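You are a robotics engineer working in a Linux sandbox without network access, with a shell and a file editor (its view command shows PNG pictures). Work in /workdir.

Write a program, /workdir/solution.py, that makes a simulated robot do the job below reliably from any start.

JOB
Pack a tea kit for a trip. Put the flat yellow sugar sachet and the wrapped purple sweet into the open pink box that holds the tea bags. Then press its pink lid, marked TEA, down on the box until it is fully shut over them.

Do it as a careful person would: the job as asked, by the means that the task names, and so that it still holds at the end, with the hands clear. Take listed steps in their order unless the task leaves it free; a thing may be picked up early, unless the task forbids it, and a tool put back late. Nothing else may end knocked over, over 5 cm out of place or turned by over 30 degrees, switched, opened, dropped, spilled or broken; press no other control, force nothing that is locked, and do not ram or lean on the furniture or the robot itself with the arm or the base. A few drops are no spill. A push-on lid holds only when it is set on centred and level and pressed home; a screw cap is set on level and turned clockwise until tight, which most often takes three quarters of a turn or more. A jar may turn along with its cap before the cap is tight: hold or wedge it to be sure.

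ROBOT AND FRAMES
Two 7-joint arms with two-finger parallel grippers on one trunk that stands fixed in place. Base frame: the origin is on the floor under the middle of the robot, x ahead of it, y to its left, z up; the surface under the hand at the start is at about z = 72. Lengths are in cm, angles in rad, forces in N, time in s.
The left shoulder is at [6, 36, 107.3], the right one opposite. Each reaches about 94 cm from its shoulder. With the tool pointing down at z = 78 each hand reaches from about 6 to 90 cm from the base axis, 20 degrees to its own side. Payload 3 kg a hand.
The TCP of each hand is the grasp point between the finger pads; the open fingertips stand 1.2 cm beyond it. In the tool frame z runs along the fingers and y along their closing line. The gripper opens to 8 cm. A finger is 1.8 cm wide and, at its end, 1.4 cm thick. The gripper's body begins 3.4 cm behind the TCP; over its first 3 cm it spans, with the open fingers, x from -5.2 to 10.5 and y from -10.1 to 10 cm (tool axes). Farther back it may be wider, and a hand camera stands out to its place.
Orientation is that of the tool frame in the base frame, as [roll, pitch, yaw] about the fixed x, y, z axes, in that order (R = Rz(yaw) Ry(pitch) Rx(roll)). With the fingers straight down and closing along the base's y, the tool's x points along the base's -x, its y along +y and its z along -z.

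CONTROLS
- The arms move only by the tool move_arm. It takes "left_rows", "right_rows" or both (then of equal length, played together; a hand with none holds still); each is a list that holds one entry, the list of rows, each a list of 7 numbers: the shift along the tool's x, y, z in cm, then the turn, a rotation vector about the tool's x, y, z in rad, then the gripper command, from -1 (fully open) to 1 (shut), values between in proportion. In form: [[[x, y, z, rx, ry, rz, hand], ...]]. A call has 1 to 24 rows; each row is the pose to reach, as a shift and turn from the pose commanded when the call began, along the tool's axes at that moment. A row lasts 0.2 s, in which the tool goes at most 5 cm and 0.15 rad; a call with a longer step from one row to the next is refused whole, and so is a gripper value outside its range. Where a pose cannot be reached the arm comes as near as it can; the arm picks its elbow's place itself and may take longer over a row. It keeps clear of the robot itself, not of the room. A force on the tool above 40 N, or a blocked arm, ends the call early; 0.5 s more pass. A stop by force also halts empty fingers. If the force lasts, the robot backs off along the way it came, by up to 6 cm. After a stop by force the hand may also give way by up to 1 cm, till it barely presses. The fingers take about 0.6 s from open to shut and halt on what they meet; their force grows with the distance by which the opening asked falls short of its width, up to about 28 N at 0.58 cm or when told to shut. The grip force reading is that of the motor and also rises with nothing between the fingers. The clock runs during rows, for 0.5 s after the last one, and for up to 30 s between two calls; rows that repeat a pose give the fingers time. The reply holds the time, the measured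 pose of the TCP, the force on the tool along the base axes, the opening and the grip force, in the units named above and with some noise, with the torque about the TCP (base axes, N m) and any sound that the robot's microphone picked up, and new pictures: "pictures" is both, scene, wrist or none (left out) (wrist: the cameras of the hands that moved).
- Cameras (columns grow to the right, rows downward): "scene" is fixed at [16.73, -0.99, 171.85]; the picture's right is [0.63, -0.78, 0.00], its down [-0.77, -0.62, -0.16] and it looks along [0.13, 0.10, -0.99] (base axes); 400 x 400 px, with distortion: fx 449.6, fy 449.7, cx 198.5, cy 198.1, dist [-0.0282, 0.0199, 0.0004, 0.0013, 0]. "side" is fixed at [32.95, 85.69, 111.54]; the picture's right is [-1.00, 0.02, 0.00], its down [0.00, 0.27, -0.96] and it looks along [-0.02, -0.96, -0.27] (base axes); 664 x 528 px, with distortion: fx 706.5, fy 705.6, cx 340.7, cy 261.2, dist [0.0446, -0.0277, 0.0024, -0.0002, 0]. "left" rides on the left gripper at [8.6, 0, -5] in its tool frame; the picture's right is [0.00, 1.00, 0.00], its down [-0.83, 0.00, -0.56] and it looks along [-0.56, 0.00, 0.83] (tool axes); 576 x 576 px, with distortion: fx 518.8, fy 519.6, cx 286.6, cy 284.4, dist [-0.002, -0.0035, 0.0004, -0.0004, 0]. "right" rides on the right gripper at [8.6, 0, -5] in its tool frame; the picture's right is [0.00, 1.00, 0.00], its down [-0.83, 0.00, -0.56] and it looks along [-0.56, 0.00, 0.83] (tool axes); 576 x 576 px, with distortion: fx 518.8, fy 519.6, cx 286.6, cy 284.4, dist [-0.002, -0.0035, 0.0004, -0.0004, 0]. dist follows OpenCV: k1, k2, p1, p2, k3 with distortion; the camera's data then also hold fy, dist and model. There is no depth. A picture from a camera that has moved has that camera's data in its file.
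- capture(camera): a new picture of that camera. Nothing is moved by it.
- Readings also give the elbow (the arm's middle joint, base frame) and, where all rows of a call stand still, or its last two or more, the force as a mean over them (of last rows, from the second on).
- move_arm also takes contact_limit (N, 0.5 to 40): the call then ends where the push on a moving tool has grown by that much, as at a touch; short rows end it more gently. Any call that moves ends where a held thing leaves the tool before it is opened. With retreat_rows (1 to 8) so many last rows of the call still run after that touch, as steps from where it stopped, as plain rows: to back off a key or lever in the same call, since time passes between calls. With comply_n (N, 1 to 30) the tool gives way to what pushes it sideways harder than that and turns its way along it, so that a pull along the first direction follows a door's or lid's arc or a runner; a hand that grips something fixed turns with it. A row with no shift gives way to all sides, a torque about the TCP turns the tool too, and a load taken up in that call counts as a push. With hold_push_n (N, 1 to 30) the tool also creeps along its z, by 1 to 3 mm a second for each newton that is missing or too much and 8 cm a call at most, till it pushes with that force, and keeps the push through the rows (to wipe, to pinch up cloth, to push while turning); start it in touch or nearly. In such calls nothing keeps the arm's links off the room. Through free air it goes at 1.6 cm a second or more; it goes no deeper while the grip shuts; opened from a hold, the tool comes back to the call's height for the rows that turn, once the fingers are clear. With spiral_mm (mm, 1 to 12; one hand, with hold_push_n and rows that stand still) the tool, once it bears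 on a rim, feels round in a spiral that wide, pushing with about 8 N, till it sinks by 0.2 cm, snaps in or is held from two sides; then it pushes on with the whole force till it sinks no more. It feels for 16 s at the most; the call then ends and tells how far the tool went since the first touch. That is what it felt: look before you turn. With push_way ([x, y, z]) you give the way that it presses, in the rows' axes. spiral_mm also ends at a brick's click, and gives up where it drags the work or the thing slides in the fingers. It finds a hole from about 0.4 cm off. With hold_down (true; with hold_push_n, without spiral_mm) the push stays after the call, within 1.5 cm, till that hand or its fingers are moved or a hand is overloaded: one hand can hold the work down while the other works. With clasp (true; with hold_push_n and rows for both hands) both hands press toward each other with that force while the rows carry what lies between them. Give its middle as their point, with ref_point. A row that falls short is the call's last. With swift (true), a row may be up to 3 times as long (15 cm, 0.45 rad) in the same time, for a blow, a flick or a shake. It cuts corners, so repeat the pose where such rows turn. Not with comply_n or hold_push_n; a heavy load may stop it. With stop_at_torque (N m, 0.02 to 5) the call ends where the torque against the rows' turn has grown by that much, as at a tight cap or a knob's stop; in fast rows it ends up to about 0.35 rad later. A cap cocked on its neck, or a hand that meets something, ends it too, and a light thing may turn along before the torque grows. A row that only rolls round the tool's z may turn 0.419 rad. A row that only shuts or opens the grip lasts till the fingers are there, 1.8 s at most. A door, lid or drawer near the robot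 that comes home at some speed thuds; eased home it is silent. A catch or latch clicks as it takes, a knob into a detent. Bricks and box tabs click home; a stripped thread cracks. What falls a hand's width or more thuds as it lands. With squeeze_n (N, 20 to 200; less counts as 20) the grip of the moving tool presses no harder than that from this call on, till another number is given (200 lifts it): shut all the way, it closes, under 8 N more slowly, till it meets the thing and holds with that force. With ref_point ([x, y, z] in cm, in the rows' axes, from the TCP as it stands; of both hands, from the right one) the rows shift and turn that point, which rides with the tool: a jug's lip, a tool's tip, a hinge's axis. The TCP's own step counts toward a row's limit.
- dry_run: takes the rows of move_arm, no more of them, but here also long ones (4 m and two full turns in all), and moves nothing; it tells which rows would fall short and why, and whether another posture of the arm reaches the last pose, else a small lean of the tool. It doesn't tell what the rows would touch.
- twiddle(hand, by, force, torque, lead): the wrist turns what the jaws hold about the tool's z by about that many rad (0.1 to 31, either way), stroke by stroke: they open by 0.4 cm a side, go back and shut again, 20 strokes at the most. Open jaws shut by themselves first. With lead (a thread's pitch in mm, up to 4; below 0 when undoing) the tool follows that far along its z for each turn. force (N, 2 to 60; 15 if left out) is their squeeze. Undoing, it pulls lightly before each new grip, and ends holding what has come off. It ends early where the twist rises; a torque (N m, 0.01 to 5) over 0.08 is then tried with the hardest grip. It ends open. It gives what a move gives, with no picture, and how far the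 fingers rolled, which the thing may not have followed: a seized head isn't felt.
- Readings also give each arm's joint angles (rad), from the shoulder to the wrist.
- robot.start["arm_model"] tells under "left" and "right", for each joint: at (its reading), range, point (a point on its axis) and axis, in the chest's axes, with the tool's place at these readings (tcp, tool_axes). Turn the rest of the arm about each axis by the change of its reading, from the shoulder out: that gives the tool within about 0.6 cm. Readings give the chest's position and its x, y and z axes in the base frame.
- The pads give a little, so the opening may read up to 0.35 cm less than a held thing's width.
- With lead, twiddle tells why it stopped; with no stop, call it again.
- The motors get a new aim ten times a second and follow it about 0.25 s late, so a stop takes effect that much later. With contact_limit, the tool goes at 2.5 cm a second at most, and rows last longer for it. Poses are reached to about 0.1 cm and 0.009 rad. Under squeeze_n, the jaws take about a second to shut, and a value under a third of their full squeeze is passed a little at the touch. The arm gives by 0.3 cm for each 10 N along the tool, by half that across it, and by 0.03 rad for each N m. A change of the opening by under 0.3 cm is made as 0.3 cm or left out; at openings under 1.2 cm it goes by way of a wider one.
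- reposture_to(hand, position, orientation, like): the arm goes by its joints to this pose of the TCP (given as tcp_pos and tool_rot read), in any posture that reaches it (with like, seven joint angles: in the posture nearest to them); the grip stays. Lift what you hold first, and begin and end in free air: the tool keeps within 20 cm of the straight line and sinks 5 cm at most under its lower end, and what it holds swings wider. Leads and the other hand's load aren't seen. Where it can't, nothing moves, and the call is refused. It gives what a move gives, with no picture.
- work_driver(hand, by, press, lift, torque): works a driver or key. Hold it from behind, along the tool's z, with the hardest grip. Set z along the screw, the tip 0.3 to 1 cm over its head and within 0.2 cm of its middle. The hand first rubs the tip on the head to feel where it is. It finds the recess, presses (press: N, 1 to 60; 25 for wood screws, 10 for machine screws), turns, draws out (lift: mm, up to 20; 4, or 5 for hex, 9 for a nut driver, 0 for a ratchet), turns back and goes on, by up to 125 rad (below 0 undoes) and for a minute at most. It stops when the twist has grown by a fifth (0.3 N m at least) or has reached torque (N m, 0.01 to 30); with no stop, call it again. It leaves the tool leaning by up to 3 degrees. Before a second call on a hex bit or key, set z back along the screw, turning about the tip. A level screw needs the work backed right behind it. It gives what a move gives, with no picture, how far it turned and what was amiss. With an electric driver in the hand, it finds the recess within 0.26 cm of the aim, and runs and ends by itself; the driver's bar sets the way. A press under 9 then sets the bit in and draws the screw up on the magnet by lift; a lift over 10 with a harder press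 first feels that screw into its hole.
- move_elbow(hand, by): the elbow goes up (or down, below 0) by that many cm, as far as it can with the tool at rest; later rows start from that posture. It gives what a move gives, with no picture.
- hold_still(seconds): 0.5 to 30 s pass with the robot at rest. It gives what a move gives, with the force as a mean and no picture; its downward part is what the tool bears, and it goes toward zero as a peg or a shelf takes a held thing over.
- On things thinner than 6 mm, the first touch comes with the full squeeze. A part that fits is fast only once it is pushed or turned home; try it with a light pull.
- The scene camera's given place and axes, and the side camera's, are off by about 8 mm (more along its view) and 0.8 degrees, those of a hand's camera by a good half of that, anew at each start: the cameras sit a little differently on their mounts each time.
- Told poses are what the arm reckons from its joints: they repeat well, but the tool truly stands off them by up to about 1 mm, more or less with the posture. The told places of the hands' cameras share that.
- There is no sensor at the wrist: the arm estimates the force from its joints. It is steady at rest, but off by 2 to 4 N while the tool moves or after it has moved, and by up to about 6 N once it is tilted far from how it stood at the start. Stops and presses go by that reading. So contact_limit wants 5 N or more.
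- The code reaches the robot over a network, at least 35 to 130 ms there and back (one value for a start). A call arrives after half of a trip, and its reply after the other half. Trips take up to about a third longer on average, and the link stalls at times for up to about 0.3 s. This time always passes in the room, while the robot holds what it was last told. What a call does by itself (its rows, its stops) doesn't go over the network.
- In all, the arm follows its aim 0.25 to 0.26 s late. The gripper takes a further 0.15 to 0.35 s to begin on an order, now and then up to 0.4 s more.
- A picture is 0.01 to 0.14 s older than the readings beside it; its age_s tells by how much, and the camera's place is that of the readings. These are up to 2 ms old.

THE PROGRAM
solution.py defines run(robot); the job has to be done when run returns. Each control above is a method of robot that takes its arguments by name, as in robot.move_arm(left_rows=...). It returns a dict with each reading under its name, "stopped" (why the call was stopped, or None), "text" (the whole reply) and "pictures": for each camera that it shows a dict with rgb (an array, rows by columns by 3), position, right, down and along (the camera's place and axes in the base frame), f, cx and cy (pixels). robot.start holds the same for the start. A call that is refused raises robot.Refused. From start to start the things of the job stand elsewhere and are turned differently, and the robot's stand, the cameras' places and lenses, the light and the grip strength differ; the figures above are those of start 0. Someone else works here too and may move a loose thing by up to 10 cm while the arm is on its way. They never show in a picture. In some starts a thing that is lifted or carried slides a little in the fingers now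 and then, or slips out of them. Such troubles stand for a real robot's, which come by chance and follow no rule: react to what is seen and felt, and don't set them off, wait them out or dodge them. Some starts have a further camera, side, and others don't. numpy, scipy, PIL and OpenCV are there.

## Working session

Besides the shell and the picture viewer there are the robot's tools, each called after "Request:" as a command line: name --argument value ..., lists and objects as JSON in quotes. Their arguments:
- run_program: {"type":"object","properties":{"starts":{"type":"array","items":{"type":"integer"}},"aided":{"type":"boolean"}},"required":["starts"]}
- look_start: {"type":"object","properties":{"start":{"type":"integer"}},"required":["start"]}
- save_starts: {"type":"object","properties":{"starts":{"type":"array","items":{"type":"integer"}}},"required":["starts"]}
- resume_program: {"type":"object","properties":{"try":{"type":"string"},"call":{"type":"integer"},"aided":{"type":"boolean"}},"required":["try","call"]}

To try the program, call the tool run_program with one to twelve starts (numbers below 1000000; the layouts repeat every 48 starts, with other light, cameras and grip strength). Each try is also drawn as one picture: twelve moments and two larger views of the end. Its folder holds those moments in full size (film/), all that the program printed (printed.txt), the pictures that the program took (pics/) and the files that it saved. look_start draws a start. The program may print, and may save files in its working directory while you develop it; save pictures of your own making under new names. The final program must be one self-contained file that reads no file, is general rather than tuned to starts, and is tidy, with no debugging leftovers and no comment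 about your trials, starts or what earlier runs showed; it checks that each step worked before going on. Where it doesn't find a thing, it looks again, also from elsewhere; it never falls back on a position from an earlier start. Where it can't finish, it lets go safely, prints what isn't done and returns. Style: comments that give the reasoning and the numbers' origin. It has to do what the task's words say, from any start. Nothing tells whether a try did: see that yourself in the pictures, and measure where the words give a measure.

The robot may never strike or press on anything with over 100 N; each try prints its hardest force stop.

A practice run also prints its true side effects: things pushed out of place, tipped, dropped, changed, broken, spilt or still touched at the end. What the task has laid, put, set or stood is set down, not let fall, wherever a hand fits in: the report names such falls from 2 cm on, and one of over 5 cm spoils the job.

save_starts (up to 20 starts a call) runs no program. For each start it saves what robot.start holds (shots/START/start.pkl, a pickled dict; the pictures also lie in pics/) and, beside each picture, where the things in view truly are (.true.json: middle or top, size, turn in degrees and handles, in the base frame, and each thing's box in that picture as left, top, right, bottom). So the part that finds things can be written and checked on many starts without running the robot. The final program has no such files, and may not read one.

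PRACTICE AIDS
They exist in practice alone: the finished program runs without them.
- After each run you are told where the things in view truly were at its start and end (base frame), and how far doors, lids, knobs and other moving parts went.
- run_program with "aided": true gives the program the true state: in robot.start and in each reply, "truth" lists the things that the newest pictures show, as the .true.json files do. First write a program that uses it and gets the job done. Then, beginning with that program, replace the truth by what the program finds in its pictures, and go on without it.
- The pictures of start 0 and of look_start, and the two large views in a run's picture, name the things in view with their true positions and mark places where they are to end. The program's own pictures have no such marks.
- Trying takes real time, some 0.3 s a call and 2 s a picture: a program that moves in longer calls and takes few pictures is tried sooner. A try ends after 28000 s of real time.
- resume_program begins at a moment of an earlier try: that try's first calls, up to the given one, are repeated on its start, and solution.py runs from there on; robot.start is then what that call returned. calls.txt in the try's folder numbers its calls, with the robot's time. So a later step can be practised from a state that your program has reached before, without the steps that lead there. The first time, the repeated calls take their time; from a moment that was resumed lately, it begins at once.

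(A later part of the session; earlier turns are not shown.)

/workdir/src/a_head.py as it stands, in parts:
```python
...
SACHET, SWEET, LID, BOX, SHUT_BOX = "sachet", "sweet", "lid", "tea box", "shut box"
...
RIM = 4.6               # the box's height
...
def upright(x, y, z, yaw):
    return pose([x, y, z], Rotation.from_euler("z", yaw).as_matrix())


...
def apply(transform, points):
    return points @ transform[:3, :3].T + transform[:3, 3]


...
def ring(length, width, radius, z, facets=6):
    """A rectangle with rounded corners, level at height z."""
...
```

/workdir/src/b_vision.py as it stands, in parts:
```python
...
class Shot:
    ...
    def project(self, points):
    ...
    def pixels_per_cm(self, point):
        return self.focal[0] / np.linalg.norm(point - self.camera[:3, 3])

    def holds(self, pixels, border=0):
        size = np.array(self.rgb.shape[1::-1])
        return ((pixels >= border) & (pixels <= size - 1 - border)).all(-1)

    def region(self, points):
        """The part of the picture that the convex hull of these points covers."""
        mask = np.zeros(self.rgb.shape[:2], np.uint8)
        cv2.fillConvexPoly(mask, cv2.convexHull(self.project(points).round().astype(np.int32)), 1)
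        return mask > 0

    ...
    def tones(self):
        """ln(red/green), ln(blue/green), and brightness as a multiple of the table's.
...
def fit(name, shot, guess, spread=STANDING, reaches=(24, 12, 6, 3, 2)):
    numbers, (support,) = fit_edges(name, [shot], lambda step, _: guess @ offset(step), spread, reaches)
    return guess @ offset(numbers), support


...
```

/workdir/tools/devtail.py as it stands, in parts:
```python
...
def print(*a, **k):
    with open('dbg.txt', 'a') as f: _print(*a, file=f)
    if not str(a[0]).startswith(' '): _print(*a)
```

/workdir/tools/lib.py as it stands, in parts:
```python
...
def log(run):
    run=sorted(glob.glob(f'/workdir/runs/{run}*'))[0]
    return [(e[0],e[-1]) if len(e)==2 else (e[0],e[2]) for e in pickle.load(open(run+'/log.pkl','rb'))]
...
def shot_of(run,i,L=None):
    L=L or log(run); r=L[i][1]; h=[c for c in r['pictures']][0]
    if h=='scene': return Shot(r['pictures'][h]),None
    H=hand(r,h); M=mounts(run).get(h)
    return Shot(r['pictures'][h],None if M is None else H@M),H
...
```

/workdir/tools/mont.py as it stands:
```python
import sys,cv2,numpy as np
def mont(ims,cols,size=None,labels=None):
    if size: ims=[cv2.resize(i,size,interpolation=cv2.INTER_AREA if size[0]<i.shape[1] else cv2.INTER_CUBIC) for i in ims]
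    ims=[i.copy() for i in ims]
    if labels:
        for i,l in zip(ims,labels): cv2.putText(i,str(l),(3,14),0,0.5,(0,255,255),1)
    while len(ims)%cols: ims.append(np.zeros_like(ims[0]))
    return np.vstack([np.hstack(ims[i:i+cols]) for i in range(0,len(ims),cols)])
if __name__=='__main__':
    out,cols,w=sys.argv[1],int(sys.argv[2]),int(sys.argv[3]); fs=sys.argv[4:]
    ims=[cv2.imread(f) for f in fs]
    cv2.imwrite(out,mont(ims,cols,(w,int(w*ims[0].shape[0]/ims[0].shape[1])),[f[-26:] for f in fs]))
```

```bash
cd /workdir/tools && cat > t_in.py <<'E'
from lib import *
def tr(r,n):
    for x in r.get('truth',[]):
        if x['name']==n and 'centre' in x: return x
ims=[];labs=[]
for d in sorted(glob.glob('/workdir/runs/012*')+glob.glob('/workdir/runs/010_start[01356]')+glob.glob('/workdir/runs/009*')):
    run=d[14:]; L=log(run); n=0
    for i,(t,r) in enumerate(L):
        if not i or not r.get('pictures') or 'scene' in r['pictures'] or '/pack/' not in t or 'pick' in t or 'bring' in t or 'line_up' in t: continue
        sh,H=shot_of(run,i,L)
        if H[2,3]<86: continue
        n+=1
        x=tr(r,'pink tea box'); box=upright(*x['centre'][:2],72,np.radians(x['yaw'])); box,_=fit(BOX,sh,box)
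        red,blue,light=sh.tones
        opening=sh.region(apply(box,ring(8.6,6.0,0.9,RIM))); rim=sh.region(apply(box,ring(9.1,6.5,1.15,RIM)))&~sh.region(apply(box,ring(8.7,6.1,0.95,RIM)))
        d0=np.median((blue-red)[rim]); b0=np.median(blue[rim]); r0=np.median(red[rim])
        area=sh.pixels_per_cm(box[:3,3]+[0,0,RIM])**-2
        m=lambda a,b:ndimage.binary_opening((blue-red-d0>a)&(blue-b0>b),iterations=1)
        print(run,n,'rim r,b %.2f %.2f'%(r0,b0),[ (round((m(a,b)&opening).sum()*area,2),round((m(a,b)&rim).sum()*area,3)) for a,b in((0.08,0.05),(0.12,0.08),(0.16,0.1))])
        if n==2 or len(ims)<0:
            im=sh.rgb[...,::-1].astype(np.uint8).copy(); k=m(0.12,0.08); im[k&~ndimage.binary_erosion(k)]=(0,255,0); ims.append(im[20:360,140:440]); labs.append(run)
cv2.imwrite('/workdir/tmp/a.png',mont(ims,5,None,labs))
E
python3 t_in.py
```

```text
009_start4 1 rim r,b 0.16 0.06 [(np.float64(0.0), np.float64(0.0)), (np.float64(0.0), np.float64(0.0)), (np.float64(0.0), np.float64(0.0))]
009_start4 2 rim r,b 0.16 0.07 [(np.float64(5.65), np.float64(0.0)), (np.float64(5.52), np.float64(0.0)), (np.float64(5.39), np.float64(0.0))]
010_start0 1 rim r,b 0.20 0.00 [(np.float64(0.0), np.float64(0.0)), (np.float64(0.0), np.float64(0.0)), (np.float64(0.0), np.float64(0.0))]
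010_start0 2 rim r,b 0.20 0.00 [(np.float64(3.59), np.float64(0.0)), (np.float64(3.43), np.float64(0.0)), (np.float64(3.19), np.float64(0.0))]
010_start1 1 rim r,b 0.16 0.04 [(np.float64(0.0), np.float64(0.0)), (np.float64(0.0), np.float64(0.0)), (np.float64(0.0), np.float64(0.0))]
010_start3 1 rim r,b 0.15 0.07 [(np.float64(0.0), np.float64(0.0)), (np.float64(0.0), np.float64(0.0)), (np.float64(0.0), np.float64(0.0))]
010_start3 2 rim r,b 0.15 0.07 [(np.float64(3.66), np.float64(0.0)), (np.float64(3.52), np.float64(0.0)), (np.float64(3.35), np.float64(0.0))]
010_start5 1 rim r,b 0.17 0.03 [(np.float64(0.0), np.float64(0.0)), (np.float64(0.0), np.float64(0.0)), (np.float64(0.0), np.float64(0.0))]
010_start5 2 rim r,b 0.18 0.03 [(np.float64(5.07), np.float64(0.0)), (np.float64(4.86), np.float64(0.0)), (np.float64(4.44), np.float64(0.0))]
010_start6 1 rim r,b 0.17 0.05 [(np.float64(0.0), np.float64(0.0)), (np.float64(0.0), np.float64(0.0)), (np.float64(0.0), np.float64(0.0))]
010_start6 2 rim r,b 0.17 0.05 [(np.float64(5.3), np.float64(0.0)), (np.float64(5.21), np.float64(0.0)), (np.float64(5.1), np.float64(0.0))]
012_start1 1 rim r,b 0.16 0.04 [(np.float64(0.0), np.float64(0.0)), (np.float64(0.0), np.float64(0.0)), (np.float64(0.0), np.float64(0.0))]
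012_start1 2 rim r,b 0.15 0.06 [(np.float64(3.52), np.float64(0.0)), (np.float64(3.32), np.float64(0.0)), (np.float64(3.07), np.float64(0.0))]
012_start10 1 rim r,b 0.23 -0.04 [(np.float64(0.0), np.float64(0.0)), (np.float64(0.0), np.float64(0.0)), (np.float64(0.0), np.float64(0.0))]
012_start10 2 rim r,b 0.23 -0.04 [(np.float64(3.52), np.float64(0.0)), (np.float64(3.34), np.float64(0.0)), (np.float64(3.18), np.float64(0.0))]
012_start15 1 rim r,b 0.15 0.07 [(np.float64(0.0), np.float64(0.0)), (np.float64(0.0), np.float64(0.0)), (np.float64(0.0), np.float64(0.0))]
012_start15 2 rim r,b 0.15 0.07 [(np.float64(3.71), np.float64(0.0)), (np.float64(3.53), np.float64(0.0)), (np.float64(3.04), np.float64(0.0))]
012_start18 1 rim r,b 0.19 -0.01 [(np.float64(0.0), np.float64(0.001)), (np.float64(0.0), np.float64(0.0)), (np.float64(0.0), np.float64(0.0))]
012_start18 2 rim r,b 0.19 -0.01 [(np.float64(3.67), np.float64(0.0)), (np.float64(3.49), np.float64(0.0)), (np.float64(3.34), np.float64(0.0))]
012_start20 1 rim r,b 0.16 0.00 [(np.float64(0.0), np.float64(0.0)), (np.float64(0.0), np.float64(0.0)), (np.float64(0.0), np.float64(0.0))]
012_start20 2 rim r,b 0.16 0.00 [(np.float64(4.92), np.float64(0.0)), (np.float64(4.74), np.float64(0.0)), (np.float64(4.49), np.float64(0.0))]
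012_start8 1 rim r,b 0.21 -0.02 [(np.float64(0.0), np.float64(0.0)), (np.float64(0.0), np.float64(0.0)), (np.float64(0.0), np.float64(0.0))]
012_start8 2 rim r,b 0.21 -0.03 [(np.float64(1.6), np.float64(0.0)), (np.float64(1.45), np.float64(0.0)), (np.float64(1.27), np.float64(0.0))]
```

View /workdir/tmp/a.png

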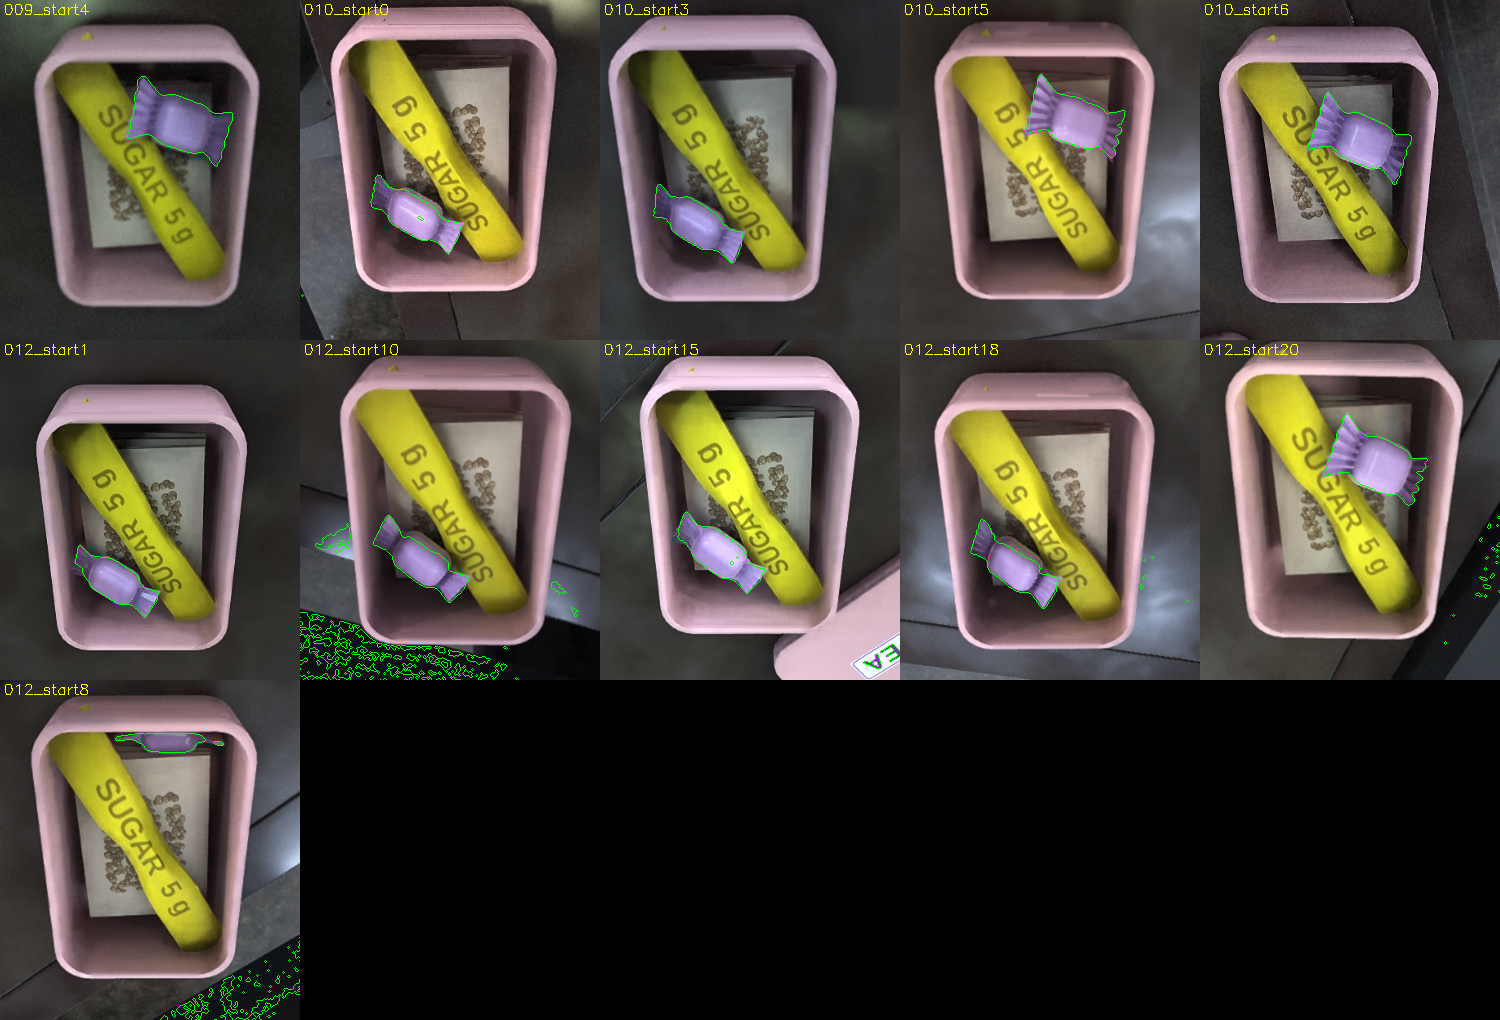

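```bash
cd /workdir/tools && cat > t_cast.py <<'E'
from lib import *
def tr(r,n):
    for x in r.get('truth',[]):
        if x['name']==n and 'centre' in x: return x
for d in sorted(glob.glob('/workdir/runs/012*')+glob.glob('/workdir/runs/010_start[0-7]')):
    run=d[14:]; L=log(run)[:110]; out={}
    for i,(t,r) in enumerate(L):
        if not i or not r.get('pictures') or 'scene' in r['pictures']: continue
        sh,H=shot_of(run,i,L); h=list(r['pictures'])[0]
        sm=cv2.GaussianBlur(sh.rgb,(0,0),0.8)+4; red,blue=np.log(sm[...,0]/sm[...,1]),np.log(sm[...,2]/sm[...,1])
        o=out.setdefault(h,{'box':[],'sweet':[],'est':[],'sach':[]})
        o['est'].append([np.median(red-sh.tones[0]),np.median(blue-sh.tones[1])])
        x=tr(r,'pink tea box')
        if x and H[2,3]>81.9:
            box=upright(*x['centre'][:2],72,np.radians(x['yaw'])); box,s=fit(BOX,sh,box)
            rim=sh.region(apply(box,ring(9.1,6.5,1.15,RIM)))&~sh.region(apply(box,ring(8.7,6.1,0.95,RIM)))
            if s>0.8 and rim.sum()>500: o['box'].append([np.median(red[rim]),np.median(blue[rim])])
        x=tr(r,'wrapped sweet')
        if x and x['centre'][2]<73 and H[2,3]>76:
            m=sh.region(apply(upright(*x['centre'][:2],72,np.radians(x['yaw'])),ring(1.4,1.0,0,0.9,0)))
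            if m.sum()>100 and np.median((blue-red)[m])>0.05: o['sweet'].append([np.median(red[m]),np.median(blue[m])])
    for h,o in out.items():
        print(run,h[0],*[f"{k} n{len(v)} {np.median(v,0).round(2)} {np.min(v,0).round(2)}..{np.max(v,0).round(2)}" for k,v in o.items() if v and k!='sach'],sep=' | ')
E
python3 t_cast.py
```

```text
010_start0 | l | box n9 [0.21 0.07] [0.18 0.05]..[0.22 0.07] | sweet n3 [0.16 0.32] [0.15 0.3 ]..[0.16 0.36] | est n31 [0.04 0.03] [-0.01 -0.  ]..[0.06 0.1 ]
010_start1 | r | box n8 [0.17 0.07] [0.16 0.04]..[0.17 0.07] | est n20 [0.01 0.01] [ 0.   -0.01]..[0.02 0.04]
010_start1 | l | box n2 [0.15 0.05] [0.15 0.05]..[0.16 0.06] | sweet n3 [0.09 0.37] [0.09 0.32]..[0.1  0.38] | est n15 [-0.01  0.01] [-0.02  0.  ]..[-0.01  0.02]
010_start2 | l | box n2 [0.15 0.05] [0.15 0.05]..[0.15 0.06] | sweet n12 [-0.1   0.09] [-0.14  0.07]..[0.11 0.34] | est n19 [-0.01  0.01] [-0.03  0.  ]..[-0.01  0.03]
010_start2 | r | box n13 [0.14 0.07] [0.13 0.05]..[0.14 0.08] | sweet n2 [0.08 0.34] [0.08 0.33]..[0.08 0.34] | est n20 [-0.02  0.01] [-0.02 -0.  ]..[-0.01  0.03]
010_start3 | l | box n11 [0.13 0.1 ] [0.12 0.09]..[0.14 0.12] | sweet n10 [0.08 0.34] [0.07 0.31]..[0.09 0.38] | est n32 [-0.02  0.05] [-0.04  0.03]..[0.   0.07]
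010_start5 | l | box n2 [0.21 0.03] [0.21 0.03]..[0.22 0.03] | est n7 [ 0.03 -0.02] [ 0.03 -0.02]..[0.04 0.  ]
010_start5 | r | box n13 [0.2  0.05] [0.17 0.03]..[0.21 0.07] | sweet n11 [0.15 0.28] [-0.05  0.07]..[0.16 0.32] | est n28 [ 0.04 -0.  ] [ 0.02 -0.02]..[0.07 0.02]
010_start6 | r | box n8 [0.17 0.1 ] [0.16 0.09]..[0.18 0.11] | sweet n3 [0.12 0.33] [0.12 0.27]..[0.13 0.33] | est n31 [0.01 0.04] [-0.01  0.02]..[0.04 0.08]
010_start7 | l | box n2 [0.19 0.03] [0.19 0.03]..[0.19 0.03] | sweet n7 [0.14 0.23] [-0.05  0.02]..[0.17 0.31] | est n33 [ 0.02 -0.02] [ 0.01 -0.03]..[0.03 0.01]
010_start7 | r | box n5 [0.18 0.02] [0.14 0.02]..[0.18 0.03] | sweet n1 [0.14 0.25] [0.14 0.25]..[0.14 0.25] | est n8 [ 0.02 -0.03] [ 0.01 -0.04]..[ 0.03 -0.01]
012_start1 | r | box n11 [0.16 0.07] [0.13 0.05]..[0.17 0.08] | est n21 [0.01 0.02] [ 0.   -0.01]..[0.02 0.04]
012_start1 | l | box n6 [0.14 0.08] [0.13 0.06]..[0.15 0.09] | sweet n5 [0.04 0.27] [0.03 0.21]..[0.09 0.33] | est n15 [-0.01  0.02] [-0.02  0.01]..[0.   0.03]
012_start10 | r | box n21 [0.18 0.08] [0.17 0.07]..[0.19 0.09] | sweet n8 [0.13 0.33] [0.11 0.32]..[0.14 0.36] | est n39 [0.01 0.03] [-0.04  0.01]..[0.04 0.12]
012_start15 | l | box n16 [0.12 0.08] [0.09 0.06]..[0.14 0.1 ] | sweet n8 [0.08 0.31] [0.04 0.25]..[0.09 0.36] | est n38 [-0.02  0.02] [-0.04  0.  ]..[0.01 0.04]
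012_start18 | r | box n10 [0.18 0.07] [0.16 0.06]..[0.19 0.08] | sweet n10 [0.13 0.28] [-0.04  0.11]..[0.15 0.35] | est n26 [0.02 0.02] [-0.01  0.  ]..[0.03 0.08]
012_start18 | l | box n7 [0.1  0.11] [0.09 0.09]..[0.11 0.12] | est n12 [-0.05  0.05] [-0.05  0.03]..[-0.04  0.06]
012_start20 | r | box n11 [0.15 0.03] [0.12 0.02]..[0.16 0.04] | sweet n9 [0.11 0.27] [-0.08  0.02]..[0.13 0.29] | est n37 [0. 0.] [-0.02 -0.03]..[0.01 0.03]
012_start8 | r | box n11 [0.18 0.07] [0.16 0.05]..[0.18 0.07] | sweet n10 [0.13 0.29] [-0.07  0.06]..[0.15 0.32] | est n35 [0.01 0.01] [-0.04 -0.  ]..[0.04 0.1 ]
012_start8 | l | est n5 [0.   0.01] [-0. -0.]..[0.01 0.02]
```

```bash
cd /workdir/tools && cat > t_lab.py <<'E'
from lib import *
def labels(shot):
    green = cv2.GaussianBlur(shot.rgb[..., 1], (0, 0), 0.6)
    paper = cv2.morphologyEx(green, cv2.MORPH_CLOSE, np.ones((9, 9)))
    ink = (green < 0.85 * paper) & (paper > 2.5 * np.percentile(green, 20))
    return ink
ims=[];labs=[]
for run,ix in (('012_start20',None),('012_start1',None),('012_start15',None)):
    L=log(run); n=0
    for i,(t,r) in enumerate(L):
        if not i or not r.get('pictures') or 'scene' in r['pictures'] or 'shut' not in t: continue
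        sh,H=shot_of(run,i,L)
        x=[x for x in r['truth'] if x['name']=='pink tea box lid' and 'centre' in x]
        if H[2,3]<90 or not x: continue
        c=sh.project(np.array(x[0]['centre']))
        if not sh.holds(c,100) or (run!='012_start15' and x[0]['tilt']==0 and n>0) or n>=4: continue
        n+=1; u,v=c.round().astype(int)
        im=sh.rgb[...,::-1].astype(np.uint8).copy(); k=labels(sh); im2=im.copy(); im2[k]=(0,255,0)
        f=lambda a:cv2.resize(cv2.getRectSubPix(a,(260,260),(float(u),float(v))),(300,300))
        ims+= [f(im),f(im2)]; labs+=[f'{run} {i} t{x[0]["tilt"]}','']
cv2.imwrite('/workdir/tmp/a.png',mont(ims,6,None,labs))
E
python3 t_lab.py
```

```text
(no output)
```

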